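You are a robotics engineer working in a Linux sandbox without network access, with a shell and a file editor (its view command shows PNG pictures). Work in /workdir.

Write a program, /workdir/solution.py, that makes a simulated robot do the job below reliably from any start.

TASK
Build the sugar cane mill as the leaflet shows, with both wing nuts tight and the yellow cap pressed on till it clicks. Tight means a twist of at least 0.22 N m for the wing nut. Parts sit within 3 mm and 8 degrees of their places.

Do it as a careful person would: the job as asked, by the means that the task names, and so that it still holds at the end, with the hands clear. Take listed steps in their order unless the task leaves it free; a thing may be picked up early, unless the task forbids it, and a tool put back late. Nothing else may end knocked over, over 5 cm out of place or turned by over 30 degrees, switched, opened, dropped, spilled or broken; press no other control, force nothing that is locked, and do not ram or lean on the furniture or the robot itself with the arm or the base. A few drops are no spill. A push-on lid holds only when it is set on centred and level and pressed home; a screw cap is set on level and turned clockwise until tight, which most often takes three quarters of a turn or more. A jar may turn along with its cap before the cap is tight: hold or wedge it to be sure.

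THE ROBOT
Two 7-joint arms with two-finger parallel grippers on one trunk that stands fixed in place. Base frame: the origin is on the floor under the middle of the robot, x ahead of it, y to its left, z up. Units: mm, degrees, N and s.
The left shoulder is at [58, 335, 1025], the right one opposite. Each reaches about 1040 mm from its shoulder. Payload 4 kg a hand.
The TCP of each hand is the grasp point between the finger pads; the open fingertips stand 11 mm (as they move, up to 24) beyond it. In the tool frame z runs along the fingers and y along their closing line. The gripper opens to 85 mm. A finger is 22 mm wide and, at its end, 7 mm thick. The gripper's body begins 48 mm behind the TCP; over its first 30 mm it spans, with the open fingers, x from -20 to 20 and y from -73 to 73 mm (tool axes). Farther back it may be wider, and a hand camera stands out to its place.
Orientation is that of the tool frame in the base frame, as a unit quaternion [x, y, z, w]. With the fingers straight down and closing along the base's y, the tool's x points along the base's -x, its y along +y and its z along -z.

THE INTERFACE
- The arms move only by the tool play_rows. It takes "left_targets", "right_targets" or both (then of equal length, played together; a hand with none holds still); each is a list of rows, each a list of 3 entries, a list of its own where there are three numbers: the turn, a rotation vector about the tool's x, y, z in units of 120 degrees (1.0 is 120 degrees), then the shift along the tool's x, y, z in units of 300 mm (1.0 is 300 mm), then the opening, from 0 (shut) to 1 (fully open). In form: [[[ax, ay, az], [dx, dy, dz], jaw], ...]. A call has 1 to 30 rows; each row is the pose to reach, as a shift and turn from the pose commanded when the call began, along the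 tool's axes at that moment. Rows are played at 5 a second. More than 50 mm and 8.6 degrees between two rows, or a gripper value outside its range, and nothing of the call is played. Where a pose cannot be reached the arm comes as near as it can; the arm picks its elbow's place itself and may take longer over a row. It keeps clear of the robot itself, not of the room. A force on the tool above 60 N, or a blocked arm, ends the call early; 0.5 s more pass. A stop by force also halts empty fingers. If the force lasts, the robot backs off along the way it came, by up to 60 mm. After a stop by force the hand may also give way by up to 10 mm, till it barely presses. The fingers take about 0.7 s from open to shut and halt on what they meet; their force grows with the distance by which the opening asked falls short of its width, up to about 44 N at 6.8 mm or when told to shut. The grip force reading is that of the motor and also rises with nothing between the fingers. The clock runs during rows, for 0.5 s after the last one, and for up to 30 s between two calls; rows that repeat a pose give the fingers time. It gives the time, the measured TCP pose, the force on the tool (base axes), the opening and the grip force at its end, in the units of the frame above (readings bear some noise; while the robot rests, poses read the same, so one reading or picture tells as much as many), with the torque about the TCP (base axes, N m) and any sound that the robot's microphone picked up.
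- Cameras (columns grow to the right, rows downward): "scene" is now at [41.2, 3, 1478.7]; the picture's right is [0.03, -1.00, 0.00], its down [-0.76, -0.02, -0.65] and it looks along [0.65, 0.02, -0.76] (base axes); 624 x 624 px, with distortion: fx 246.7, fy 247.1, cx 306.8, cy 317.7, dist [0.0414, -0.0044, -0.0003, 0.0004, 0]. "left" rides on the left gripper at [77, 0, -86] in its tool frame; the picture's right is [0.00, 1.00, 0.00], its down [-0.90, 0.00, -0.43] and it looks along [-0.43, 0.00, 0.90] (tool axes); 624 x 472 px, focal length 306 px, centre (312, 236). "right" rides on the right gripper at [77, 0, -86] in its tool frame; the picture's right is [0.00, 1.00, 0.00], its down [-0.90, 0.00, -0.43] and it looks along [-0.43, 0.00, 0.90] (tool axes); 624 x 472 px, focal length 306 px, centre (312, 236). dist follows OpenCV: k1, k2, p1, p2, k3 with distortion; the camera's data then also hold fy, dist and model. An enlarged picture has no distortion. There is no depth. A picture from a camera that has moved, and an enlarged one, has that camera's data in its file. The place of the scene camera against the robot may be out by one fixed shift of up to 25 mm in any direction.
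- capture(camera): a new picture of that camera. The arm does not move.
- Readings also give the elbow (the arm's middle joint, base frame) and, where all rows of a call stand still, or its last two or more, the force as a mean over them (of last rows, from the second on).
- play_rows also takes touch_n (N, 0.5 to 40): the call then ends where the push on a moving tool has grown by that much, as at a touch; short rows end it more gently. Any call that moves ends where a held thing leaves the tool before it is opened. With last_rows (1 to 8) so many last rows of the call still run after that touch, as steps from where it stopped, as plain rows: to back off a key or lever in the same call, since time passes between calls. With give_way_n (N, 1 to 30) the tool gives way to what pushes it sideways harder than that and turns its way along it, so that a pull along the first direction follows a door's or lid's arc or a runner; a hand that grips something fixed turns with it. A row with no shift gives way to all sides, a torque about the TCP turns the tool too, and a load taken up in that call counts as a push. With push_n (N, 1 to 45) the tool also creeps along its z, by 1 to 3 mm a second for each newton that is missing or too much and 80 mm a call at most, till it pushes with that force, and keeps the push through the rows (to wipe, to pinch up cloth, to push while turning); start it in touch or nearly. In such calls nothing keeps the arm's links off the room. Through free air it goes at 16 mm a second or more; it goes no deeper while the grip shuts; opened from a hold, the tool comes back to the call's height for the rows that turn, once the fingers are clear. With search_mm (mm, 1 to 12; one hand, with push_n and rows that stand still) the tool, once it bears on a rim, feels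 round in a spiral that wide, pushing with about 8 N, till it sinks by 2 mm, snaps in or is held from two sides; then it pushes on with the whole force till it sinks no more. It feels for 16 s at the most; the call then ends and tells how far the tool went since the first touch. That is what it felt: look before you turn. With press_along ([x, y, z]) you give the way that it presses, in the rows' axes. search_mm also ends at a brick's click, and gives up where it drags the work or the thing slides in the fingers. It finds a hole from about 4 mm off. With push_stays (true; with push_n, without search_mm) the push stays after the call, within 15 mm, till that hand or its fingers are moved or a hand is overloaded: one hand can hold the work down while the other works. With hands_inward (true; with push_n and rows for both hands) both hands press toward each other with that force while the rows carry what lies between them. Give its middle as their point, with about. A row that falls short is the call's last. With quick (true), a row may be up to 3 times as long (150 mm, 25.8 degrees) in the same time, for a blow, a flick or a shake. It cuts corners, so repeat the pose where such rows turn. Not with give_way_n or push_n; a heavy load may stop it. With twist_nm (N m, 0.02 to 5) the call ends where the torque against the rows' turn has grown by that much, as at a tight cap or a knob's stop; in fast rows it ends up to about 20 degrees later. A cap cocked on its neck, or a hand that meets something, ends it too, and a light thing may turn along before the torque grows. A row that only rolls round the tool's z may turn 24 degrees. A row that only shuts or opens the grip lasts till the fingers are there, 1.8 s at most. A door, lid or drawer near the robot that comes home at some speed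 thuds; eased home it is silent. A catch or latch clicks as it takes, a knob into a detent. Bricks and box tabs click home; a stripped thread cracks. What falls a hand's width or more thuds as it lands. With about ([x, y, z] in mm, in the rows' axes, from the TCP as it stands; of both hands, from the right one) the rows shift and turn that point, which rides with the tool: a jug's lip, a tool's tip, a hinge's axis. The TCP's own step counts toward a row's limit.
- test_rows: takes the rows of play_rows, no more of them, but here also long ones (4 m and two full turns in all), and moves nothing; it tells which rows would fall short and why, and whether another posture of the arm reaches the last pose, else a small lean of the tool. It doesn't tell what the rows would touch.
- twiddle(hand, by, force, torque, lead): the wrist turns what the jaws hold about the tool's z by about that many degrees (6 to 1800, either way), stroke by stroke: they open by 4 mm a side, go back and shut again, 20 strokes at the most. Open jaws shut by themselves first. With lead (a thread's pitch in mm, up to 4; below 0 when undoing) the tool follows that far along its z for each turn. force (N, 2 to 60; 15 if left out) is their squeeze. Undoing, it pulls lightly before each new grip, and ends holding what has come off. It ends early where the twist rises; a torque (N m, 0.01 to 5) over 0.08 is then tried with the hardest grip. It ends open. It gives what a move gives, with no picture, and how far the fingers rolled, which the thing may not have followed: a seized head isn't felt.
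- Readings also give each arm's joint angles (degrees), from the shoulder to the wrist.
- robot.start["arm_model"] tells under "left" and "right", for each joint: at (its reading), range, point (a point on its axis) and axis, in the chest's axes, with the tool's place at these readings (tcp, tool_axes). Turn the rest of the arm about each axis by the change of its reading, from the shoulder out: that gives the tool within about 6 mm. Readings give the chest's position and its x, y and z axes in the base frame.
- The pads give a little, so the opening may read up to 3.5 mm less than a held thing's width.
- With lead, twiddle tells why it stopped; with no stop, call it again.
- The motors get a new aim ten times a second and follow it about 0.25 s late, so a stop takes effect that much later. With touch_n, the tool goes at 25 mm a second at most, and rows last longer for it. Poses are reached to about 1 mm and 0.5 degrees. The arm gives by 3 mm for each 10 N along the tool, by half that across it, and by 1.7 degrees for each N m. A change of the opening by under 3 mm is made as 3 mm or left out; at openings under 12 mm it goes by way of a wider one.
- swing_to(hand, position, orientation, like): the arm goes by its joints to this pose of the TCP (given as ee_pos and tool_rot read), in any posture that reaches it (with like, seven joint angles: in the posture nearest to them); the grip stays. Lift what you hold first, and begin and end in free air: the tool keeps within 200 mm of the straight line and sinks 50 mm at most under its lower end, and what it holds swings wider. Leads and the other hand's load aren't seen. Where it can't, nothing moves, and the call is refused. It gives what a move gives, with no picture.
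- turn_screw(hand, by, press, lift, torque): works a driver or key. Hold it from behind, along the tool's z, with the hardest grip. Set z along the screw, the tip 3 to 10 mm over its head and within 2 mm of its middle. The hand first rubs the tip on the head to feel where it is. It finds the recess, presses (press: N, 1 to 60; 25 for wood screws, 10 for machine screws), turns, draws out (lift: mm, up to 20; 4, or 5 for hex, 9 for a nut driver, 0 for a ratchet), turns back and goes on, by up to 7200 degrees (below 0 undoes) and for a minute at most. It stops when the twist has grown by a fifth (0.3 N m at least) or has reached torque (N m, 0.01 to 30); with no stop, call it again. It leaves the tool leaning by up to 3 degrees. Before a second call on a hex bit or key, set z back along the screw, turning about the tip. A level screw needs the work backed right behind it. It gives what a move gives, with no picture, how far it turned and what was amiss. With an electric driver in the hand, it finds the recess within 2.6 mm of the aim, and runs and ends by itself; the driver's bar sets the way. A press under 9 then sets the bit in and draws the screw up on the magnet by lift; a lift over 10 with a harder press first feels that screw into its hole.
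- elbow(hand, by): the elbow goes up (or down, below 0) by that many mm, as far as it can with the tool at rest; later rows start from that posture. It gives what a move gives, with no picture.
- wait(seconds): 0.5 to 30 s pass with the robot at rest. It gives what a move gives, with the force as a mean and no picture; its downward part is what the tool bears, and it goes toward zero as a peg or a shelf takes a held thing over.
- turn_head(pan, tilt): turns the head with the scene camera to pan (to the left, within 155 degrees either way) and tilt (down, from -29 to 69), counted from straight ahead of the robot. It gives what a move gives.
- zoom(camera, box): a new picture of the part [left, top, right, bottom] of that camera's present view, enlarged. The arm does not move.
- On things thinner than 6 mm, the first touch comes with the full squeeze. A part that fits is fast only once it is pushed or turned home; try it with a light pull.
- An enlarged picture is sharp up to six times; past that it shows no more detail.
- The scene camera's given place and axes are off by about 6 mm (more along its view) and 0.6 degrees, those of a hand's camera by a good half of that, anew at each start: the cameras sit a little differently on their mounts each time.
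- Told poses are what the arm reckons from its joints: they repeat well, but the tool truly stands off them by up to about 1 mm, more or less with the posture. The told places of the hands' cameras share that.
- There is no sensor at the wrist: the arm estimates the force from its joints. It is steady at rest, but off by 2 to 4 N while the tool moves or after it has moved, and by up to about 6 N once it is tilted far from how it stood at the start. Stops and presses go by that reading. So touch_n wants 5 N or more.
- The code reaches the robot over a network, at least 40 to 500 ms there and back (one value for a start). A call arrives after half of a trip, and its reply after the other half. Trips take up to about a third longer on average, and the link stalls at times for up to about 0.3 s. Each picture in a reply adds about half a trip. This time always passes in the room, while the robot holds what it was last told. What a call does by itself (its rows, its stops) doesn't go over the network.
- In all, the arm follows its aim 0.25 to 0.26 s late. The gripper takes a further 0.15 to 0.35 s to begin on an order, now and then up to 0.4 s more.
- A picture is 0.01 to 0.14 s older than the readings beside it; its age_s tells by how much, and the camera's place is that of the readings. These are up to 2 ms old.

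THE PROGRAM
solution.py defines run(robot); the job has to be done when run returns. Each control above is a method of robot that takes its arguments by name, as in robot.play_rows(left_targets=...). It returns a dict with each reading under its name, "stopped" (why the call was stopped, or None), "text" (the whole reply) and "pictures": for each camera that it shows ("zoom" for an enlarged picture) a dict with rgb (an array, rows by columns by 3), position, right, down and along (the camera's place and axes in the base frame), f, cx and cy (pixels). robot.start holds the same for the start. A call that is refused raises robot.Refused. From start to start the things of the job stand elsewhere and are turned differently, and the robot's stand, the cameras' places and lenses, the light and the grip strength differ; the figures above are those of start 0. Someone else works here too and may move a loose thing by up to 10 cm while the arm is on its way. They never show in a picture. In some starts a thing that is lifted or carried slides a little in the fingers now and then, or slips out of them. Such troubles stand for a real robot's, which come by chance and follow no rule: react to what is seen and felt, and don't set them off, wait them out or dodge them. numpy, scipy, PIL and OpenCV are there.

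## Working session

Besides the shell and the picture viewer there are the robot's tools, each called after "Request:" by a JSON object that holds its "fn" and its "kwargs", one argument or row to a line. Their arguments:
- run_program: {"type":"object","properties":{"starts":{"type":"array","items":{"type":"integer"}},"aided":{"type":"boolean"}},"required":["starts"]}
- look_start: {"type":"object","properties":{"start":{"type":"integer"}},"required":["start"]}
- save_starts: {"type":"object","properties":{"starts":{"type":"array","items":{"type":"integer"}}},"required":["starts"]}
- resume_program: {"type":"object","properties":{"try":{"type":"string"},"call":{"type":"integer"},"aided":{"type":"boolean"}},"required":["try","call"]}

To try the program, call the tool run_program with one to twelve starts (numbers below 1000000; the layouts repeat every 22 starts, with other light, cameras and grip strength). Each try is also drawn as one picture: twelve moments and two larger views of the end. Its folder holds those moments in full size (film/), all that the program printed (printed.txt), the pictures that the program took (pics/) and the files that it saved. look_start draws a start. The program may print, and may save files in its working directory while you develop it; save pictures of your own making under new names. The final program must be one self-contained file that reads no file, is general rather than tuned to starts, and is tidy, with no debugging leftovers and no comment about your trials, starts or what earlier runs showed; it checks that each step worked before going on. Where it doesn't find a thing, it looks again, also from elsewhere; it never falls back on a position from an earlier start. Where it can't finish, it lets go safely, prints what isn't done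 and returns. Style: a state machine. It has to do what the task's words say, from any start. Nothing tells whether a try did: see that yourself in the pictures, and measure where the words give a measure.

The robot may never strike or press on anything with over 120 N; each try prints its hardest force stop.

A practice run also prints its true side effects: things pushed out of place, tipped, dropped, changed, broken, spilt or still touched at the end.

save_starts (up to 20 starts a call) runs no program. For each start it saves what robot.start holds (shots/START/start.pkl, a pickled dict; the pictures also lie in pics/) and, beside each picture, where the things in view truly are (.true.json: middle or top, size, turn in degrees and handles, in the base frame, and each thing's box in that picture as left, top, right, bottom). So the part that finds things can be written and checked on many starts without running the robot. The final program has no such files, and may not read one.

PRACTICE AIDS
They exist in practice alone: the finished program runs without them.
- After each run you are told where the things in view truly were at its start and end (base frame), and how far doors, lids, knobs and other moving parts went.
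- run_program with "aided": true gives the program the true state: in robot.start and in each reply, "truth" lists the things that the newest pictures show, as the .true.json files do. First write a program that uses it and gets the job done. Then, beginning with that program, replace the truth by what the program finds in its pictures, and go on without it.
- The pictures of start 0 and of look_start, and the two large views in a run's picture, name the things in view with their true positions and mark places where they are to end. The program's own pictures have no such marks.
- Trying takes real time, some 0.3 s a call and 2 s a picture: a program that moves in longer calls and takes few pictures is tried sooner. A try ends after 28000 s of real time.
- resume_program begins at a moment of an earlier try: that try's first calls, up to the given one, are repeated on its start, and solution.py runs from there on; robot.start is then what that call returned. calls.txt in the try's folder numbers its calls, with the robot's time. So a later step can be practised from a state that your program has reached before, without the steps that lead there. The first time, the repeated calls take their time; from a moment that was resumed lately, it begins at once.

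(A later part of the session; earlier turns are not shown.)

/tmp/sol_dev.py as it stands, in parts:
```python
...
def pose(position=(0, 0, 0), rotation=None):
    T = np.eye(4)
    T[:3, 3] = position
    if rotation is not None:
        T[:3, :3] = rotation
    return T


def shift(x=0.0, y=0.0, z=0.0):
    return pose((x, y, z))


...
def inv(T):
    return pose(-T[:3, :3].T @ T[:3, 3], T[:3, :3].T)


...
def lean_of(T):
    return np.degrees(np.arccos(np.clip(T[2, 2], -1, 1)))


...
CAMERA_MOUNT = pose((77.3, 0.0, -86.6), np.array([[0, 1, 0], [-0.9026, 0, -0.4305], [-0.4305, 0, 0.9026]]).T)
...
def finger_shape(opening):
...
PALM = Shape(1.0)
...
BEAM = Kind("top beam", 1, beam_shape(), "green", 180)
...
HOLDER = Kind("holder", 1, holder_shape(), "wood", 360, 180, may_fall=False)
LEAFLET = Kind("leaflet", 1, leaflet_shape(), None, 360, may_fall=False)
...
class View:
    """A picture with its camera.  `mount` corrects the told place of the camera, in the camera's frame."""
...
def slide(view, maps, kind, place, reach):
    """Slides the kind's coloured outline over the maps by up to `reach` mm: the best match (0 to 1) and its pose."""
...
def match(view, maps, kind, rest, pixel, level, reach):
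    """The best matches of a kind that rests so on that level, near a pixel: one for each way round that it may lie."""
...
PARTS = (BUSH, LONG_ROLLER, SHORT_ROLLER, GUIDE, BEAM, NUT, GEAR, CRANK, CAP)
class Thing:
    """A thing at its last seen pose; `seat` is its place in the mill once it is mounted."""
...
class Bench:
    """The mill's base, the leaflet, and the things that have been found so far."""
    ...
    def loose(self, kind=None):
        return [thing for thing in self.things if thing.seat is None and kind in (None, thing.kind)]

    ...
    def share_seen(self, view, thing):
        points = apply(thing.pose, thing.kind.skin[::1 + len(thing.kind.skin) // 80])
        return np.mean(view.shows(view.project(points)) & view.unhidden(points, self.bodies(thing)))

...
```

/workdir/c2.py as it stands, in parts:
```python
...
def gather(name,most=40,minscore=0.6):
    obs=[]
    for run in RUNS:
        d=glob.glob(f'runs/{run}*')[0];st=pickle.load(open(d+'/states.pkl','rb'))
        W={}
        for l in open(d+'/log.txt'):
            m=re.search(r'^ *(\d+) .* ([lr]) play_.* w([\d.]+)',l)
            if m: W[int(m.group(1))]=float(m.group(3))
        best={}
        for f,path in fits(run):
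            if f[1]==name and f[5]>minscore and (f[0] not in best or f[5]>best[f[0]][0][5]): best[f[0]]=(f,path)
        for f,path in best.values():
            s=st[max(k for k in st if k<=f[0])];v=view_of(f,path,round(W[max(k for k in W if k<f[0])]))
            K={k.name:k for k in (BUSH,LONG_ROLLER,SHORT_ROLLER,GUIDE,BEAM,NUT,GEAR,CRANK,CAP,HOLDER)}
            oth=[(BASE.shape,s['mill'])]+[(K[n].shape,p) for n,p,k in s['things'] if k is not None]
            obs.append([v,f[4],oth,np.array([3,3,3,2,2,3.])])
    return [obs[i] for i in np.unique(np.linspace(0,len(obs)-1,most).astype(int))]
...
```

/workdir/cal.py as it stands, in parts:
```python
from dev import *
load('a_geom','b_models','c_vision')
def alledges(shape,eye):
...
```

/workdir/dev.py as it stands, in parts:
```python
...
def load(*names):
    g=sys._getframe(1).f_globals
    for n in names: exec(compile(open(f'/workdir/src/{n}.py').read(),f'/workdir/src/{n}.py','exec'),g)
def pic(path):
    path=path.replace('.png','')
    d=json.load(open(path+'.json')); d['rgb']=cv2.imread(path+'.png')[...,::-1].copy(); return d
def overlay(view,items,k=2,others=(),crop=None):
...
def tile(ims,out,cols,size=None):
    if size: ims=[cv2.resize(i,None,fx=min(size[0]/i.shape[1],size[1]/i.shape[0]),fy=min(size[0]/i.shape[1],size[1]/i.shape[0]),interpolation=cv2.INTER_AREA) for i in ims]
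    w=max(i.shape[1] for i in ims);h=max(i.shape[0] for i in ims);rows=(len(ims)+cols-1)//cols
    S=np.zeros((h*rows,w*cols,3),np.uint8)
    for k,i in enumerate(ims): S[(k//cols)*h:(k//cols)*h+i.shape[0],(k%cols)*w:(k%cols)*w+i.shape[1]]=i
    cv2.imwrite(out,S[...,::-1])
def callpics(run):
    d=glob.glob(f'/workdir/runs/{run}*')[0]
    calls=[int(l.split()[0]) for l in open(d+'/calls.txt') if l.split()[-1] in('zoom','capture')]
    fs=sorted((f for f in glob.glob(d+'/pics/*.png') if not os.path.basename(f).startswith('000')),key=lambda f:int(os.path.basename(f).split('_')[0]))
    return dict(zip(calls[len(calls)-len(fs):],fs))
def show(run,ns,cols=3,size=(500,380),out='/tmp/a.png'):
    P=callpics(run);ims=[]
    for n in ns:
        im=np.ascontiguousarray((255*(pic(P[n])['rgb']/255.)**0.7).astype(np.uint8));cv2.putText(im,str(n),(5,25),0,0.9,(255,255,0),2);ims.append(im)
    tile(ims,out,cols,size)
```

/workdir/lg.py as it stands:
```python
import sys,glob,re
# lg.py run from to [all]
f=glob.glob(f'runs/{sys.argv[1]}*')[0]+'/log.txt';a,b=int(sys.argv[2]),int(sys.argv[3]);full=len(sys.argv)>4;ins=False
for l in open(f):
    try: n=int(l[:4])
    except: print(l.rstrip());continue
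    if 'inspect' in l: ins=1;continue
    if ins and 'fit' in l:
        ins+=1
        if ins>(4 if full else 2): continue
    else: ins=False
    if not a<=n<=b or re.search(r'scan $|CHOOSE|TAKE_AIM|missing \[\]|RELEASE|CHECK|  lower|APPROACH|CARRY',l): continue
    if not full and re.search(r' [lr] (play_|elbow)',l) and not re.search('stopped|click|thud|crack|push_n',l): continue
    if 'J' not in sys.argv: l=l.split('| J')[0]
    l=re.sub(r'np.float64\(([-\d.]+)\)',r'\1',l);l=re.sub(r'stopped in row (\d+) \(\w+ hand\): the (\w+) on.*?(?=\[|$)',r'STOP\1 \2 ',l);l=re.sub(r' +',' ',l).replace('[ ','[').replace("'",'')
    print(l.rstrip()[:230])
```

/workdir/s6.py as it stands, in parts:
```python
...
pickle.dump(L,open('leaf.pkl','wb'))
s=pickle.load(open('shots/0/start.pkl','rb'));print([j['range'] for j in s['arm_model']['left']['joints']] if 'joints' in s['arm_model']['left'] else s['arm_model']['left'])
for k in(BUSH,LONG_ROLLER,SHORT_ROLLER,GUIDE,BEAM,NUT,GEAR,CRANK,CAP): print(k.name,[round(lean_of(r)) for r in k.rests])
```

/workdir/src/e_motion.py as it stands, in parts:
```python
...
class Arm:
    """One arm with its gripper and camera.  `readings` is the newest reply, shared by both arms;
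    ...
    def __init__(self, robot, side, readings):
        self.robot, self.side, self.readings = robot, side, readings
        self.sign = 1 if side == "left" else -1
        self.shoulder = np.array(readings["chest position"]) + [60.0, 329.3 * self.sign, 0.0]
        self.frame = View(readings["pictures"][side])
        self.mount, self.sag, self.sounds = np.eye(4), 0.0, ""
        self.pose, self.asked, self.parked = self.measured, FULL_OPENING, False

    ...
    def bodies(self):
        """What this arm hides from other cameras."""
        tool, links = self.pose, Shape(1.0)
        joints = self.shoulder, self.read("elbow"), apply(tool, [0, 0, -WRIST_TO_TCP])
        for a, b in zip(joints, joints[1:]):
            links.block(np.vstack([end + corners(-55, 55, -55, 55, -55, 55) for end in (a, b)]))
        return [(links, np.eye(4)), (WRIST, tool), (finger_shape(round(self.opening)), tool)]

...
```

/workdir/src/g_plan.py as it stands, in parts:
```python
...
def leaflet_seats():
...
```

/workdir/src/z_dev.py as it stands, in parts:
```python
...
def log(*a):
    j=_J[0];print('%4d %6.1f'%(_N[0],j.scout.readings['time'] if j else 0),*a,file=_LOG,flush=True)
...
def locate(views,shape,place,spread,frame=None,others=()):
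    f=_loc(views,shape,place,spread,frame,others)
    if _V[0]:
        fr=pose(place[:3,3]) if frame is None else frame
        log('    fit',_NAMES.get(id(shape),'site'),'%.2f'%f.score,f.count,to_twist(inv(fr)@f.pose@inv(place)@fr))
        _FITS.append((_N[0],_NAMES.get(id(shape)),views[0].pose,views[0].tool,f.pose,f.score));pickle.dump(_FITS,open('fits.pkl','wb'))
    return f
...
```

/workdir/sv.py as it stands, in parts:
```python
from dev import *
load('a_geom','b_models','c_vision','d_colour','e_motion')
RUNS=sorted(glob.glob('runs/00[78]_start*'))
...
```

View /tmp/a.png

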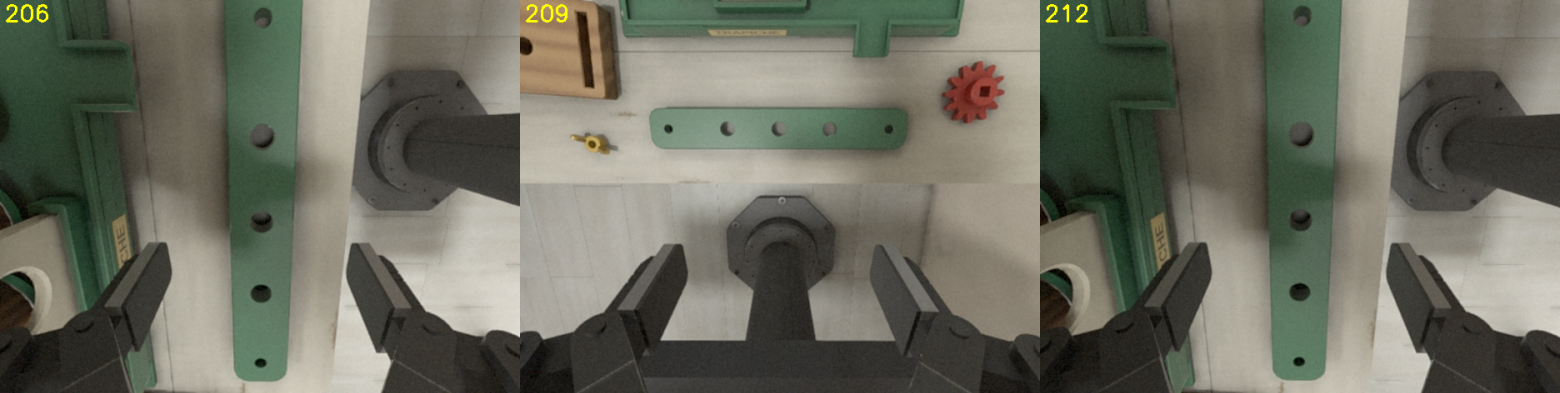

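```bash
cd /workdir && cat > off.py <<'E'
from dev import *
import re
load('a_geom','b_models','c_vision','d_colour','e_motion','f_bench','g_plan','h_job')
START=pickle.load(open('shots/0/start.pkl','rb'))
def rdir(run): return glob.glob(f'runs/{run}*')[0]
def state(run,n):
    S=pickle.load(open(rdir(run)+'/states.pkl','rb'));d=S[max(k for k in S if k<=n)]
    b=Bench(d['mill']);b.fixtures=[(LEAFLET.shape,p) for p in d['fix']];seats=leaflet_seats();b.open=list(seats)
    for nm,p,k in d['things']:
        t=Thing([q for q in PARTS+(HOLDER,) if q.name==nm][0],p);b.things.append(t)
        if k is not None: t.seat=seats[k];b.open.remove(t.seat)
    b.d=d;b.arms=[Arm(None,h,START) for h in('left','right')];return b
def hview(run,n,b=None,sag=True):
    b=b or state(run,n);p=pic(callpics(run)[n]);last={}
    for l in open(rdir(run)+'/log.txt'):
        m=re.match(r' *(\d+) +[\d.]+ +([lr]) \w+ \d+ .*?\[([-\d. ]+)\] w([\d.]+)',l)
        if m and int(m.group(1))<=n: last[m.group(2)]=(np.array(m.group(3).split(),float),float(m.group(4)))
    s=min(last,key=lambda s:np.linalg.norm(last[s][0]-p['position']));i='lr'.index(s)
    v=View(p,b.d['mounts'][i]);g=b.d.get('sag',(0,0))[i]*sag
    v.pose,v.tool=shift(z=-g)@v.pose,shift(z=-g)@v.told@inv(CAMERA_MOUNT);v.opening=last[s][1]
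    v.blockers=[(finger_shape(round(v.opening)),v.tool),(PALM,v.tool)];return v
E
cat > x.py <<'E'
from off import *
ims=[]
for n in(206,212):
    b=state('020_start9',n-1);v=hview('020_start9',n,b);t=b.loose(BEAM)[0];print(b.d['sag'],b.level,t.pose[:3,3],lean_of(t.pose),b.share_seen(v,t))
    maps=b.maps(v,b.bodies(*b.loose()));c,p=slide(v,maps,BEAM,t.pose,10);print(c,p[:3,3])
    for z in(0,3):
        f=locate([v],BEAM.shape,t.pose,[8,8,z,0,0,4],None,b.bodies(t));print(f.score,f.count,f.pose[:3,3])
        ims.append(overlay(v,[(BEAM.shape,f.pose)],2,crop=20))
b=state('020_start9',212);t=b.loose(BEAM)[0];print(t.pose)
tile(ims,'/tmp/a.png',4)
E
python x.py
```

```text
[np.float64(-2.6901758259984945), np.float64(-1.1427134718799152)] 721.7493401749749 [493.25   0.84 721.75] 0.0 0.9113924050632911
0.6462453007698059 [492.18  -9.86 721.75]
0.6616144620808233 504 [492.43   1.9  721.75]
0.6854556171785874 500 [492.41   1.74 722.63]Traceback (most recent call last):
  File "/workdir/x.py", line 4, in <module>
    b=state('020_start9',n-1);v=hview('020_start9',n,b);t=b.loose(BEAM)[0];print(b.d['sag'],b.level,t.pose[:3,3],lean_of(t.pose),b.share_seen(v,t))
                                                          ~~~~~~~~~~~~~^^^
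IndexError: list index out of range
```

View /tmp/a.png

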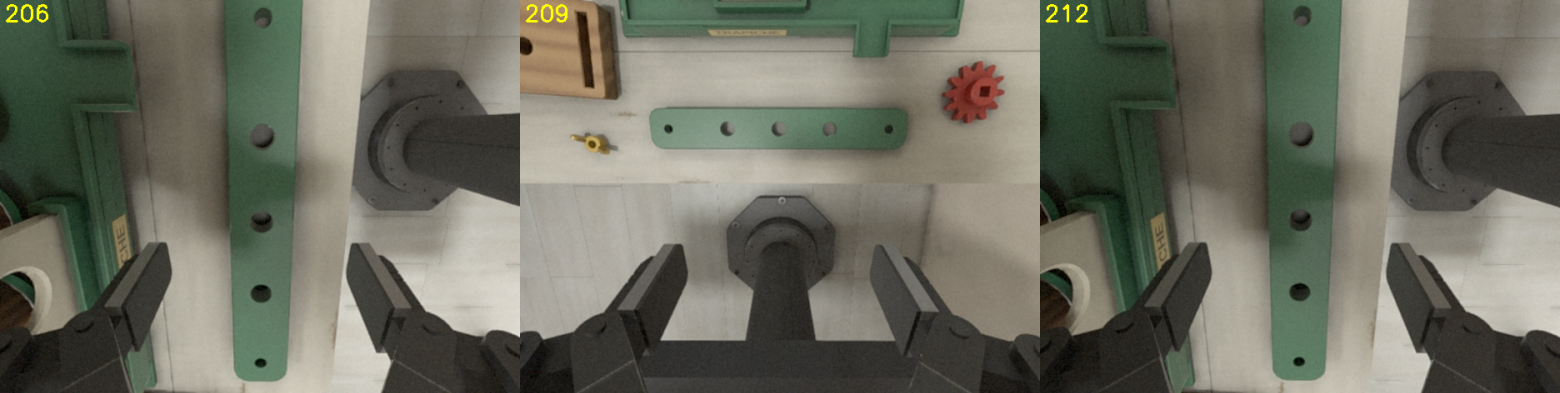

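```bash
cd /workdir && python ins.py 020_start1 | cut -c1-250 | head -12; python ins.py 020_start5 | cut -c1-250 | head -8; grep -c . runs/020_start1/log.txt; head -c 1500 runs/020_start1/printed.txt
```

```text
runs/020_start1
 24 bush l10 site 0.86 514 [-0.2 0 -0.9] d[0.7 -0.1] F[-1.6 0.9 6.7] h0.67 chk 0.99 487 [0.7 0 0] / 0.99 486 [0.8 0 0 0 -0.1 0]
 41 bush l10 site 0.72 900 [0.5 -0.1 0.2] d[0.4 -0.1] F[-0.9 -0.6 2.5]T h3.9 chk 0.98 486 [0.1 -0.4 0 0 0 0.1] / 0.99 485 [0.1 -0.4 -0.1 0.1 -0.2 0]
 66 bush r10 site 0.64 900 [0 -1.1 0.1] d[0.5 1.4] F[0.3 0 2.3]T h3.74 chk 0.69 485 [-0.6 -0.2 0] / 0.90 488 [0.8 0.6 0.9 2.2 -3.5 0]
 91 long ro l0 site 0.77 900 [0.4 -0.3 -0.9] d[0.6 -0.5] F[-2.8 0.3 4.9] h0.81 chk 0.78 788 [-0.3 0 0 0 0 0.4] / 0.79 788 [-0.1 -0.1 0.3 0 0 0.3]
 108 short r l20 site 0.76 900 [0.3 -0.1 0.9] d[0.8 -0.1] F[-1.7 -0.7 -1.7]T h2.42 chk 0.35 588 [-1. -0.8 0 0 0 0.2] / 0.82 596 [0.7 0.2 -0.4 1.9 -3.4 2.4]
 125 short r l10 site 0.74 879 [0.4 -0.2 -1.4] d[0.8 -0.5] F[-1.2 -0.7 0.9]T h1.87 chk 0.77 637 [0 -0.3 0 0 0 1.2] / 0.79 637 [0.2 -0.4 0.3 0 -0.1 1.1]
 143 cane gu l0 site 0.51 900 [0.2 -0.6 1.] d[-0.3 0.3] F[-0.9 0 2.7]T h0.95 chk 0.79 263 [-0.9 -0.1 0] / 0.82 262 [-0.6 -0.2 0.4 -0.1 -0.1 0.1]
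 160 top bea l0 site 0.63 900 [0.2 -0.4 0.1 0 0 0.4] d[-0.7 -1.6] F[-1.1 -0.9 -0.9]T h30.46 BLOCKED
 168 top bea l0 site 0.61 900 [0.8 -0.4 0.2 0 0 -0.2] d[1.1 -0.5] F[-0.8 -0.5 -3.3]T h32.44 BLOCKED
 176 top bea l0 site 0.73 900 [0.6 -0.6 0.3 0 0 0.1] d[-0.7 0.4] F[-0.2 -0.6 -3.2]T h36.6 BLOCKED
 184 top bea l0 site 0.75 900 [0.4 -0.4 -0.6 0 0 -0.2] d[-0.1 0.8] F[-0.2 -0.5 -2.9]T h37.12 BLOCKED
runs/020_start5
 30 bush l10 site 0.89 515 [-0.3 0.2 -0.9] d[0 -0.6] F[-0.6 1.2 5.] h0.71 chk 0.98 485 [-0.5 0.4 0 0 0 -0.2] / 0.99 485 [-0.4 0.4 0.2 0 -0.1 0]
 47 bush l10 site 0.72 900 [-0.3 0.1 -0.4] d[0.8 -0.1] F[1.7 -1.2 -0.6]T h4.97 chk 0.82 485 [-0.1 0.2 0] / 0.98 488 [1.2 -0.5 1.4 -1.5 -3.2 0]
376
setback 165 insert the top beam does not go into its place
setback 173 insert the top beam does not go into its place
setback 181 insert the top beam does not go into its place
setback 189 insert the top beam does not go into its place
setback 190 put_aside there is no place to put the top beam down
setback 191 put_aside there is no place to put the top beam down
setback 192 put_aside there is no place to put the top beam down
setback 193 put_aside there is no place to put the top beam down
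setback 194 put_aside there is no place to put the top beam down
setback 195 put_aside there is no place to put the top beam down
setback 196 put_aside there is no place to put the top beam down
setback 197 finish the left arm has no free way
Not done: step 5, the top beam is not mounted.
Not done: step 6, the wing nut is not mounted.
Not done: step 6, the wing nut is not mounted.
Not done: step 7, the gear is not mounted.
Not done: step 7, the gear is not mounted.
Not done: step 7, the gear is not mounted.
Not done: step 8, the crank is not mounted.
Not done: step 9, the cap is not mounted.
Not done: there is no place to put the top beam down.
end: calls 197 time 376.0 real 580 cpu 94
```

```bash
cd /workdir && python lg.py 020_start1 58 78 all | cut -c1-150; python lg.py 020_start5 42 58 all | cut -c1-150;  python -c "
from dev import *
print([k for k in callpics('020_start1') if 60<k<80],[k for k in callpics('020_start5') if 40<k<60])"
```

```text
 58 140.2 r play_ 1 [458.6 -363.9 1004.6] w40.0 F [-1.2 -0.6 1.9] Tz0.01
 59 143.6 r play_ 14 [728.8 -214.1 811.8] w70.0 F [-0.1 -1.1 2.1] Tz-0.06
 60 143.6 fit bush 0.77 485 [0. -0. -0. 0. -0. 0.]
 60 143.6 fit bush 0.77 485 [0. -0. -0. 0. -0. 0.1]
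 60 143.6 fit bush 0.55 606 [-1.1 -0.4 0. 0. -0. -0.1]
 60 143.6 plan bush [729.7 -213.5 729.9] lean0 right w 30 tilt 10 roll 0 open 46 cost-1.9 seat [0. 54. -10.] cpu0.2
 60 143.6 GRASP bush
 61 148.5 r play_ 1 [728.4 -215.7 811.6] w46.1 F [-1.7 0. 0.5] Tz-0.02
 62 151.4 r play_ 12 {touch_n: 8.0} [727.9 -215.3 756.1] w46.1 F [-0.5 -2.5 1.4] Tz0.04
 63 153.3 r play_ 1 [727.8 -215.2 756.1] w30.1 F [-0.3 -2. 1.5] Tz0.02
 64 157.4 r play_ 17 [589.3 92.2 822. ] w30.1 F [-0.9 0.3 0.4] Tz0.00
 65 157.4 fit bush 0.86 461 [0.3 0. 0.2 -0.3 0.4 -0.4]
 66 157.4 fit site 0.64 900 [-0. -1.1 0.1 0. -0. 0. ]
 66 157.4 INSERT bush
 67 160.6 r play_ 6 [638.8 90.7 858.3] w30.1 F [-0.2 -0.4 -0.2] Tz-0.07
 68 162.2 r play_ 5 [639.2 91.1 804.5] w30.1 F [0.1 0. 1.2] Tz-0.03
 69 162.2 fit bush 0.86 462 [-0. -0. 0. 0. -0.1 0.1]
 70 163.6 r play_ 1 [638.2 91.1 799.9] w30.1 F [-1.3 0.7 0. ] Tz-0.03
 71 165.5 r play_ 5 {touch_n: 9.0} [638.7 92.5 790.3] w30.1 F [0.3 0. 2.3] Tz0.12 stopped in row 5 (right hand): TOUCH
 71 165.5 -> 3.74
 72 166.7 r play_ 1 [639. 91.7 791.2] w39.6 F [-0.8 -0.6 0.8] Tz-0.04
 73 168.3 r play_ 5 [638.8 92.1 845.8] w39.6 F [-0.1 -1.9 -0.5] Tz-0.11
 73 168.3 PRESS_HOME
 74 169.6 r play_ 4 [640.9 94.6 806.1] w15.7 F [-0.4 -0.5 1.3] Tz-0.09
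 75 171.3 r play_ 5 {touch_n: 8.0} [641.4 94.7 798.9] w16.0 F [-1.8 0.2 0.4] Tz0.09 stopped in row 5 (right hand): TOUCH
 76 172.1 r play_ 1 [641.4 94.8 798.9] w16.0 F [-3.4 -1.2 4.5] Tz0.08
 77 177.8 r play_ 28 {touch_n: 40.0} [640.5 94.9 795.2] w16.0 F [-3.4 -3.2 4.1] Tz-0.15 stopped in row 26 (right hand): TOUCH
 78 178.8 r play_ 2 [641.5 95.1 805.8] w15.7 F [-1. 0.2 1.1] Tz-0.19
 42 133.0 l play_ 1 [774.5 413.4 811.9] w46.0 F [0.6 -0.2 0.4] Tz0.17
 43 136.2 l play_ 12 {touch_n: 8.0} [774.1 414.1 756. ] w46.0 F [1. -0.3 0.6] Tz0.23
 44 138.4 l play_ 1 [774.1 413.9 756.5] w29.9 F [1.1 -0.5 0.7] Tz0.26
 45 143.6 l play_ 21 [586.9 91. 821.7] w29.9 F [-1.4 1.3 -0.2] Tz0.12
 46 143.6 fit bush 0.96 470 [1.6 0. 0.2 -0.1 0.3 -0.2]
 47 143.6 fit site 0.72 900 [-0.3 0.1 -0.4 0. -0. -0. ]
 47 143.6 INSERT bush
 48 147.6 l play_ 5 [635.5 92.4 819.9] w29.9 F [-0.1 0.1 -1.4] Tz0.14
 49 148.8 l play_ 2 [635.8 92.2 803.1] w29.9 F [-1. 1. -0.7] Tz0.16
 50 148.8 fit bush 0.96 469 [-0. 0. 0. -0.1 -0.1 -0.1]
 51 150.9 l play_ 1 [636.1 92. 799.6] w29.9 F [-0.9 0.7 0.4] Tz0.16
 52 153.1 l play_ 5 {touch_n: 9.0} [636.9 91.9 790.3] w29.9 F [1.7 -1.2 -0.6] Tz0.06 stopped in row 5 (left hand): TOUCH
 52 153.1 -> 4.97
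 53 154.5 l play_ 1 [635.4 92.5 791.4] w39.6 F [-0.7 -1.1 0.8] Tz0.05
 54 156.3 l play_ 5 [635.5 92.7 846.8] w39.6 F [-0.6 0.2 -0.2] Tz-0.19
 54 156.3 PRESS_HOME
 55 158.0 l play_ 4 [640.6 90.8 805.6] w15.6 F [-0.7 -0.2 0.3] Tz0.13
 56 160.1 l play_ 6 {touch_n: 8.0} [641.4 90.5 798.6] w15.6 F [0.3 0.5 0.6] Tz0.15 stopped in row 6 (left hand): TOUCH
 57 161.2 l play_ 1 [641.1 90.7 798.5] w15.6 F [-2.1 1.6 6.3] Tz0.14
 58 166.7 l play_ 28 {touch_n: 40.0} [640.5 90.7 795.1] w15.6 F [-2.5 1.4 4.8] Tz0.13 stopped in row 23 (left hand): TOUCH
[65, 66, 69] [41, 46, 47, 50]
```

```bash
cd /workdir && python ins.py 020 | grep -E "runs|bush" | sed -E 's/site [^d]*d\[/d[/' | cut -c1-150; for k in 0 4 7 8; do python ins.py 020_start$k | grep -E "runs|guide|gu |bea|ro |r [lr]" | grep -v gear | sed -E 's/ F\[[^]]*\]//g' | cut -c1-170; done
```

```text
runs/020_start0
 26 bush r10 d[-0.1 0] F[1.3 0.3 -1.]T h2.01 chk 0.92 487 [0.5 0.5 0 0 0 0.4] / 0.95 486 [0.4 0.5 -0.5 0.2 -0.1 0]
 49 bush r10 d[-0.3 0.1] F[-0.1 1.3 0.7]T h2.7 chk 0.96 487 [0.1 0.4 0 0 0 -0.2] / 0.96 487 [0.1 0.6 0.2 0.3 0 0]
 74 bush l20 d[-0.1 -0.5] F[-0.4 -1.5 1.4]T h1.44 chk 0.92 480 [0 -0.2 0 0 0 -0.7] / 0.97 480 [0.2 -0.1 0.9 0 -0.1 0]
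runs/020_start1
 24 bush l10 d[0.7 -0.1] F[-1.6 0.9 6.7] h0.67 chk 0.99 487 [0.7 0 0] / 0.99 486 [0.8 0 0 0 -0.1 0]
 41 bush l10 d[0.4 -0.1] F[-0.9 -0.6 2.5]T h3.9 chk 0.98 486 [0.1 -0.4 0 0 0 0.1] / 0.99 485 [0.1 -0.4 -0.1 0.1 -0.2 0]
 66 bush r10 d[0.5 1.4] F[0.3 0 2.3]T h3.74 chk 0.69 485 [-0.6 -0.2 0] / 0.90 488 [0.8 0.6 0.9 2.2 -3.5 0]
runs/020_start2
 24 bush l0 d[1.3 -0.2] F[-0.8 0.8 -0.2]T h2.29 chk 0.94 488 [0.3 -0.4 0 0 0 -0.3] / 0.95 488 [0.4 -0.4 0.2 0.1 0.2 0]
 47 bush l10 d[0.8 0.6] F[2.7 0.5 -0.9]T h4.07 chk 0.88 486 [-0.1 -0.4 0 0 0 -0.5] / 0.96 486 [0.1 -0.4 1. 0.2 0.2 0]
 72 bush r10 d[0.8 1.] F[0.5 -1.8 6.] h0.46 chk 0.88 485 [0.2 -0.7 0 0 0 -0.6] / 0.94 485 [0.5 -0.5 1. 0.2 -0.2 0]
runs/020_start4
 24 bush l10 d[0.7 -0.7] F[0.4 1.2 7.2] h2.34 chk 0.96 485 [0.2 -0.3 0 0 0 -0.2] / 0.96 486 [0.2 -0.3 0.2 0.2 0 0]
 47 bush l20 d[1.1 -0.7] F[-0.2 -0.9 0.1]T h3.62 chk 0.91 478 [0.4 -0.1 0 0 0 0.3] / 0.93 477 [0.2 0 -0.5 0 0.2 0]
 72 bush r10 d[0.8 0.2] F[-1.2 -1.4 5.6] h-0.96 chk 0.93 485 [-0.4 0.6 0 0 0 0.4] / 0.96 486 [-0.6 0.6 -0.7 0.1 0.2 0]
runs/020_start5
 30 bush l10 d[0 -0.6] F[-0.6 1.2 5.] h0.71 chk 0.98 485 [-0.5 0.4 0 0 0 -0.2] / 0.99 485 [-0.4 0.4 0.2 0 -0.1 0]
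 47 bush l10 d[0.8 -0.1] F[1.7 -1.2 -0.6]T h4.97 chk 0.82 485 [-0.1 0.2 0] / 0.98 488 [1.2 -0.5 1.4 -1.5 -3.2 0]
runs/020_start7
 24 bush r0 d[0 -0.9] F[-0.9 0 0.8]T h4.29 chk 0.98 488 [0.5 0.3 0 0 0 0.1] / 0.98 488 [0.5 0.3 0 0.2 0 0]
 47 bush r10 d[-0.6 1.] F[-1.3 0.6 1.7]T h7.67 BLOCKED
 55 bush r10 d[0.3 -0.7] F[-1.2 1.3 1.9]T h7.4 BLOCKED
 63 bush r10 d[-0.7 -0.6] F[-0.5 -0.6 0.1]T h2.36 chk 0.94 485 [0.1 0.3 0 0 0 0.6] / 0.98 485 [0 0.3 -0.6 0.2 -0.1 0]
 99 bush l20 d[0.9 -1.1] F[0.9 -1.1 -0.7]T h3.85 chk 0.95 479 [0.4 -0.2 0 0 0 0.6] / 0.98 479 [0.3 -0.1 -0.7 0.4 -0.1 0]
runs/020_start8
 24 bush l10 d[1.3 0.1] F[-0.4 1.5 0.6]T h4.98 chk 0.96 486 [0.2 -0.4 0 0 0 -0.2] / 0.97 486 [0.2 -0.5 0.2 0 0.1 0]
 49 bush r10 d[1.4 0.4] F[2.9 2.5 -0.8]T h2.24 chk 0.93 486 [0.3 0.6 0 0 0 0.5] / 0.97 486 [0.2 0.6 -0.6 0.2 -0.2 0]
 72 bush r10 d[1. -0.1] F[-1.6 -2.5 5.1] h-0.58 chk 0.97 485 [-0.1 0.5 0] / 0.97 485 [-0.1 0.5 0]
runs/020_start9
 24 bush r0 d[-0.3 0.1] F[-4.8 -0.5 6.2] h2.31 chk 0.97 488 [0.4 0 0 0 0 0.1] / 0.98 488 [0.3 0 -0.1 0.1 -0.1 0]
 47 bush r0 d[-0.4 0.6] F[-0.4 2.1 2.3]T h2.9 chk 0.97 488 [-0.1 0.1 0] / 0.97 488 [0 0.1 0 0 -0.2 0]
 72 bush l20 d[0.1 0.6] F[-2.6 1.3 6.7] h0.2 chk 0.88 480 [0.5 -0.5 0 0 0 0.4] / 0.91 480 [0.4 -0.6 -0.7 -0.1 -0.1 0]
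runs/020_start0
 91 short r l10 site 0.85 776 [0.3 -0.3 -0.7] d[0.7 0.8]T h2.73 BLOCKED
 99 short r l10 site 0.78 773 [-0.4 0.1 1.] d[0.2 -0.3] h0.76 chk 0.82 622 [0.2 0.3 0 0 0 1.6] / 0.83 623 [0.2 0.3 -0.5 0 -0.1 2.]
 116 long ro l10 site 0.73 900 [0.4 0.1 1.] d[0.1 -0.7] h0.2 chk 0.80 743 [0.1 0 0] / 0.86 744 [0 0.1 -1. -0.1 0 -0.1]
 133 short r l20 site 0.80 900 [0.4 0.2 -0.7] d[0.1 -0.4] h0.77 chk 0.83 583 [-0.1 0.1 0 0 0 0.4] / 0.85 583 [-0.1 0 -0.9 -0.1 0 0.7]
 150 cane gu l0 site 0.63 900 [0.2 0 0.2] d[-0.6 -0.1]T h0.66 chk 0.87 276 [-1. 0.3 0] / 0.90 274 [-0.7 0.3 0.4 0 -0.1 0]
 169 top bea r-30 site 0.80 691 [1.1 1.8 0 0 0 0.4] d[-0.4 -0.1]T h22.32 BLOCKED
 177 top bea r-30 site 0.71 900 [1.1 1.3 0.8 0 0 0.3] d[-1. 0.2]T h21.25 BLOCKED
 185 top bea r-30 site 0.71 900 [0.7 1.4 -0.1 0 0 0.2] d[0 -0.5] h-0.62 chk 0.78 366 [0.5 0.6 0 0 0 -0.2] / 0.80 368 [0.4 0.2 0.4 -0.2 0.2 -0.3]
runs/020_start4
 89 long ro r10 site 0.71 900 [-0.9 1. -0.2] d[1.1 -0.1] h-0.55 chk 0.78 758 [0.2 0 0 0 0 -2.3] / 0.80 758 [0 0 -0.7 0 0 -2.2]
 108 short r l0 site 0.61 900 [-0.2 0.1 -0.6] d[0.8 0.2]T h0.25 chk 0.74 644 [-0.2 0.4 0 0 0 -0.1] / 0.77 644 [-0.4 0.4 -1. -0.1 0 -0.2]
 125 short r l10 site 0.73 900 [-0.4 -0.4 -0.2] d[0.5 0] h1.43 chk 0.79 624 [0.1 0 0 0 0 -0.6] / 0.81 625 [0.1 -0.1 -0.5 -0.1 0 -0.7]
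 142 cane gu l0 site 0.55 900 [-0.3 0.1 0.8] d[0.8 0]T h0.54 chk 0.81 272 [-0.4 0 0 0 0 0.1] / 0.82 272 [-0.6 0 -0.5 0 -0.1 0]
 160 top bea l0 site 0.70 900 [-0.1 0 0.5 0 0 0.3] d[0.6 -0.5] h0.25 chk 0.75 424 [0.1 0 0 0 0 -0.1] / 0.76 426 [0.4 0.3 -0.7 -0.2 -1.3 -0.1]
runs/020_start7
 122 short r l10 site 0.87 712 [-0.3 -0.3 -1.1] d[0.1 -0.4] h1.33 chk 0.79 626 [0 0.1 0 0 0 0.9] / 0.82 627 [0 0.4 -0.2 0.2 -0.1 1.]
 141 short r r20 site 0.75 733 [0.3 -0.4 1.5] d[-0.3 0.4] h-3.19 chk 0.65 555 [0.6 -0.1 0 0 0 0.3] / 0.83 556 [0.1 0 -3. 0.1 -0.1 0.3] BAD
 158 short r r0 site 0.77 728 [0.7 -0.3 0.2] d[0.2 -0.1] h-3.24 chk 0.58 655 [0.5 -0.2 0 0 0 0.1] / 0.80 657 [-0.4 -0.4 -3.4 0.1 0 -0.1] BAD
 175 short r r0 site 0.77 724 [0.7 -0.1 0] d[0.5 0] h-2.89 chk 0.54 627 [0.9 0 0 0 0 -0.1] / 0.80 639 [-0.5 -0.4 -3.3 0 0 -0.6] BAD
 192 short r r0 site 0.77 735 [0.8 -0.2 -0.2] d[0.2 -1.] h-2.81 chk 0.58 653 [1. 0.1 0 0 0 -4.6] / 0.83 653 [-0.4 -0.1 -3. 0.1 0 -5.4] BAD
 209 short r r0 site 0.79 734 [0.4 0 -0.2] d[1.3 -0.1] h-2.53 chk 0.68 644 [0.8 -0.3 0 0 0 -0.2] / 0.81 643 [0.5 -0.4 -1.9 0.1 -0.2 -0.6]
 228 long ro l30 site 0.68 900 [-0.5 -0.5 -0.4] d[1. -1.3] h1.8 chk 0.87 491 [0.1 -0.1 0 0 0 0.7] / 0.90 488 [0.1 0.3 0.2 0.2 0 0.7]
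 245 cane gu l0 site 0.73 900 [-0.4 -0.7 0.6] d[0.1 0]T h15.27 BLOCKED
 253 cane gu l0 site 0.71 900 [-0.4 -0.4 0.2] d[0.2 0.2]T h14.87 BLOCKED
 261 cane gu l0 site 0.70 900 [-0.4 -0.3 -0.2] d[0.4 -0.4]T h15.24 BLOCKED
 269 cane gu l0 site 0.71 900 [-0.5 -0.5 0.1] d[0.2 -0.1]T h15.12 BLOCKED
 291 cane gu l0 site 0.73 900 [-0.4 -0.6 -0.1] d[0.3 -0.3]T h14.93 BLOCKED
 299 cane gu l0 site 0.72 900 [-0.4 -0.6 0] d[0 -0.1]T h15.01 BLOCKED
 307 cane gu l0 site 0.72 900 [-0.3 -0.6 0.2] d[0.5 -0.4]T h14.72 BLOCKED
 315 cane gu l0 site 0.71 900 [-0.3 -0.6 -0.1] d[0 0]T h15.0 BLOCKED
 337 cane gu l0 site 0.72 900 [-0.5 -0.4 0] d[0.1 -0.1]T h0.95 chk 0.84 291 [-1.3 0.5 0 0 0 -0.1] / 0.87 289 [-1. 0.6 0.4 0.1 0 -0.1]
 356 top bea r0 site 0.78 900 [0.8 -0.3 -2.5] d[-1.9 0]T h0.57 chk 0.78 432 [0 -0.3 0] / 0.81 430 [0.1 0.1 0.9 0.2 -0.5 0]
runs/020_start8
 91 long ro l0 site 0.67 900 [0.4 0 2.4] d[0 0.2] h-1.16 chk 0.57 742 [0.9 0.3 0 0 0 -1.1] / 0.78 741 [-0.1 0.2 -3.1 -0.1 -0.4 -0.7] BAD
 108 long ro l0 site 0.70 900 [0.3 0.2 0.2] d[0.3 -0.4] h-1.87 chk 0.57 779 [1. -0.1 0] / 0.76 783 [-0.1 0.2 -3.1 -0.3 -0.3 0.6] BAD
 125 long ro l0 site 0.68 900 [0.6 0.2 0.2] d[-0.1 0.3] h-1.85 chk 0.56 773 [1.5 0.2 0 0 0 0.1] / 0.76 779 [-0.2 0.6 -3.4 -0.3 -0.1 0.7] BAD
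 142 long ro l0 site 0.68 900 [0.4 0.1 -0.3] d[0 -0.3] h-1.48 chk 0.56 777 [0.9 -0.4 0 0 0 -0.1] / 0.75 780 [-0.4 0.1 -3.1 -0.2 -0.2 0.4] BAD
 159 long ro l0 site 0.69 900 [0.4 0.2 0.2] d[0.2 0.2] h-1.94 chk 0.58 774 [1. -0.5 0 0 0 0.1] / 0.78 784 [-0.5 -0.1 -3.2 -0.2 -0.1 0.7] BAD
 176 long ro l0 site 0.68 900 [0.4 0.1 0.1] d[0.2 -0.3] h-2.15 chk 0.56 776 [1.2 -0.4 0 0 0 -0.2] / 0.77 781 [-0.4 0.1 -3.3 -0.2 -0.1 0.5] BAD
 193 long ro l0 site 0.68 900 [0.5 0 -0.1] d[0.3 -0.1] h-1.84 chk 0.55 776 [1.1 -0.2 0] / 0.75 781 [-0.4 0.4 -3.2 -0.2 -0.1 0.5] BAD
 210 long ro l0 site 0.69 900 [0.3 0 0.1] d[0.2 -0.3] h-2.02 chk 0.56 776 [1.7 -0.1 0 0 0 0.4] / 0.77 781 [0.1 0.5 -3.3 -0.2 -0.1 0.9] BAD
 227 long ro l0 site 0.69 900 [0.4 -0.1 0.1] d[1. 0.1] h-2.11 chk 0.54 765 [1.6 -0.3 0 0 0 -0.5] / 0.76 778 [-0.2 0.4 -3.5 -0.2 -0.1 0.2] BAD
 244 long ro l0 site 0.68 900 [0.7 0 -0.2] d[0.3 0.2] h-1.83 chk 0.55 770 [1.4 -0.6 0] / 0.77 777 [-0.2 0 -3.4 -0.2 -0.1 0.6] BAD
 261 long ro l0 site 0.69 900 [0.4 0.1 -0.1] d[0.4 0] h-1.85 chk 0.57 774 [1.3 -0.5 0 0 0 -0.3] / 0.78 776 [-0.3 0.1 -3.3 -0.2 -0.1 0.2] BAD
```

```bash
cd /workdir && python lg.py 020_start0 156 195 all | cut -c1-140 | grep -v "play_ 1 \["; python -c "
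from dev import *
show('020_start0',[158,168,169,172],2,(624,472))"
```

```text
 157 354.4 l play_ 5 [648.4 67.2 876. ] w74.1 F [-0.5 -3.2 1.6] Tz0.19
 158 354.4 fit cane guide 0.87 276 [-1. 0.3 0. 0. -0. -0. ]
 158 354.4 fit cane guide 0.90 274 [-0.7 0.3 0.4 -0. -0.1 0. ]
 158 354.4 plan top beam [821.4 -50.5 729.2] lean0 right w 42 tilt -30 roll 12 open 58 cost10.1 seat [0. 0. 80.] cpu0.2
 159 357.1 l play_ 3 [648. 67.1 899.9] w74.1 F [-0.1 -0.8 -0.6] Tz0.28
 160 362.4 l play_ 22 [345.9 609.9 1004.2] w74.1 F [-0.1 -2. 0.4] Tz0.23
 162 367.8 r play_ 18 [818.1 -55. 805.9] w82.4 F [-1.5 0.5 0.4] Tz-0.02
 163 367.8 fit top beam 0.85 538 [0. 0. 0. 0. -0. -0.]
 163 367.8 fit top beam 0.52 609 [0.2 -1.9 0. -0. -0. -0. ]
 163 367.8 fit top beam 0.52 611 [0.1 -1.3 0. -0. -0. -0. ]
 163 367.8 plan top beam [822.5 -48.2 729.2] lean0 right w 42 tilt -30 roll 12 open 58 cost7.8 seat [0. 0. 80.] cpu0.1
 163 367.8 GRASP top beam
 165 376.6 r play_ 12 {touch_n: 8.0} [819.2 -53.2 750.3] w58.5 F [-1.3 1.3 0.3] Tz0.03
 167 382.7 r play_ 15 [639.2 35.6 948.8] w42.9 F [0.1 -0.5 -5.3] Tz0.01
 168 382.7 fit top beam 0.57 482 [3.5 -0.2 3.9 -3.3 1.9 -2.8]
 168 382.7 fit top beam 0.83 482 [4.6 0.3 5.5 -8. -0. 0.4]
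 169 382.7 fit site 0.80 691 [1.1 1.8 0. -0. 0. 0.4]
 169 382.7 INSERT top beam
 170 387.2 r play_ 5 [687.9 38.1 955.2] w42.9 F [-2. -0.2 -3.1] Tz0.06
 172 388.2 fit top beam 0.81 482 [-0.1 -0. -0. -0. 0. 0. ]
 174 393.9 r play_ 19 {touch_n: 9.0} [688.2 37.6 894.9] w42.9 F [-1.3 0.4 -5.7] Tz0.04 stopped in row 15 (right hand): TOUCH
 174 393.9 -> 22.32
 174 393.9 setback the top beam does not go into its place
 175 396.6 r play_ 9 [738.3 37.8 954.5] w42.9 F [0. -0.5 -5.5] Tz0.11
 176 396.6 fit top beam 0.81 483 [0.1 0.1 0.1 0.2 0.5 0.1]
 177 396.6 fit site 0.71 900 [1.1 1.3 0.8 -0. 0. 0.3]
 177 396.6 INSERT top beam
 178 400.5 r play_ 5 [687.9 38.3 956.9] w42.4 F [-0.2 0.5 -4.7] Tz0.06
 179 401.7 r play_ 2 [689.4 36.3 945. ] w42.4 F [-1.2 0.3 -2.4] Tz-0.01
 180 401.7 fit top beam 0.81 475 [0.2 0.1 0.6 1.5 0. -0.2]
 182 407.5 r play_ 19 {touch_n: 9.0} [688.4 37.1 895.4] w42.4 F [-1.4 0.6 -5.3] Tz0.08 stopped in row 16 (right hand): TOUCH
 182 407.5 -> 21.25
 182 407.5 setback the top beam does not go into its place
 183 410.3 r play_ 9 [739.1 36.8 957.3] w42.4 F [-0.5 1.9 -5.6] Tz-0.15
 184 410.3 fit top beam 0.81 475 [-0. 0.1 0.2 0.7 0.4 -0.1]
 185 410.3 fit site 0.71 900 [0.7 1.4 -0.1 -0. 0. 0.2]
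 185 410.3 INSERT top beam
 186 414.2 r play_ 5 [689.1 37.5 957. ] w42.4 F [-0.3 1.2 -5. ] Tz0.03
 188 415.2 fit top beam 0.82 475 [-0. 0. -0.1 0.1 -0. -0. ]
 190 421.8 r play_ 19 {touch_n: 9.0} [688.8 37. 873.4] w42.4 F [-0.4 -1.6 0.1] Tz0.15
 190 421.8 -> -0.62
 192 425.9 r play_ 5 [688.9 37. 926.5] w52.0 F [-0.7 0.9 -0.2] Tz-0.15
 193 425.9 fit top beam 0.78 366 [0.5 0.6 0. -0. -0. -0.2]
 193 425.9 fit top beam 0.80 368 [0.4 0.2 0.4 -0.2 0.2 -0.3]
 193 425.9 plan wing nut [519.8 221.5 731.2] lean0 left w 18 tilt 0 roll 0 open 34 cost0.5 seat [0. 116. 96.] cpu0.5
 195 433.4 r play_ 19 [458.4 -368.3 1004.9] w52.0 F [0.8 -0.3 1.4] Tz0.03
```

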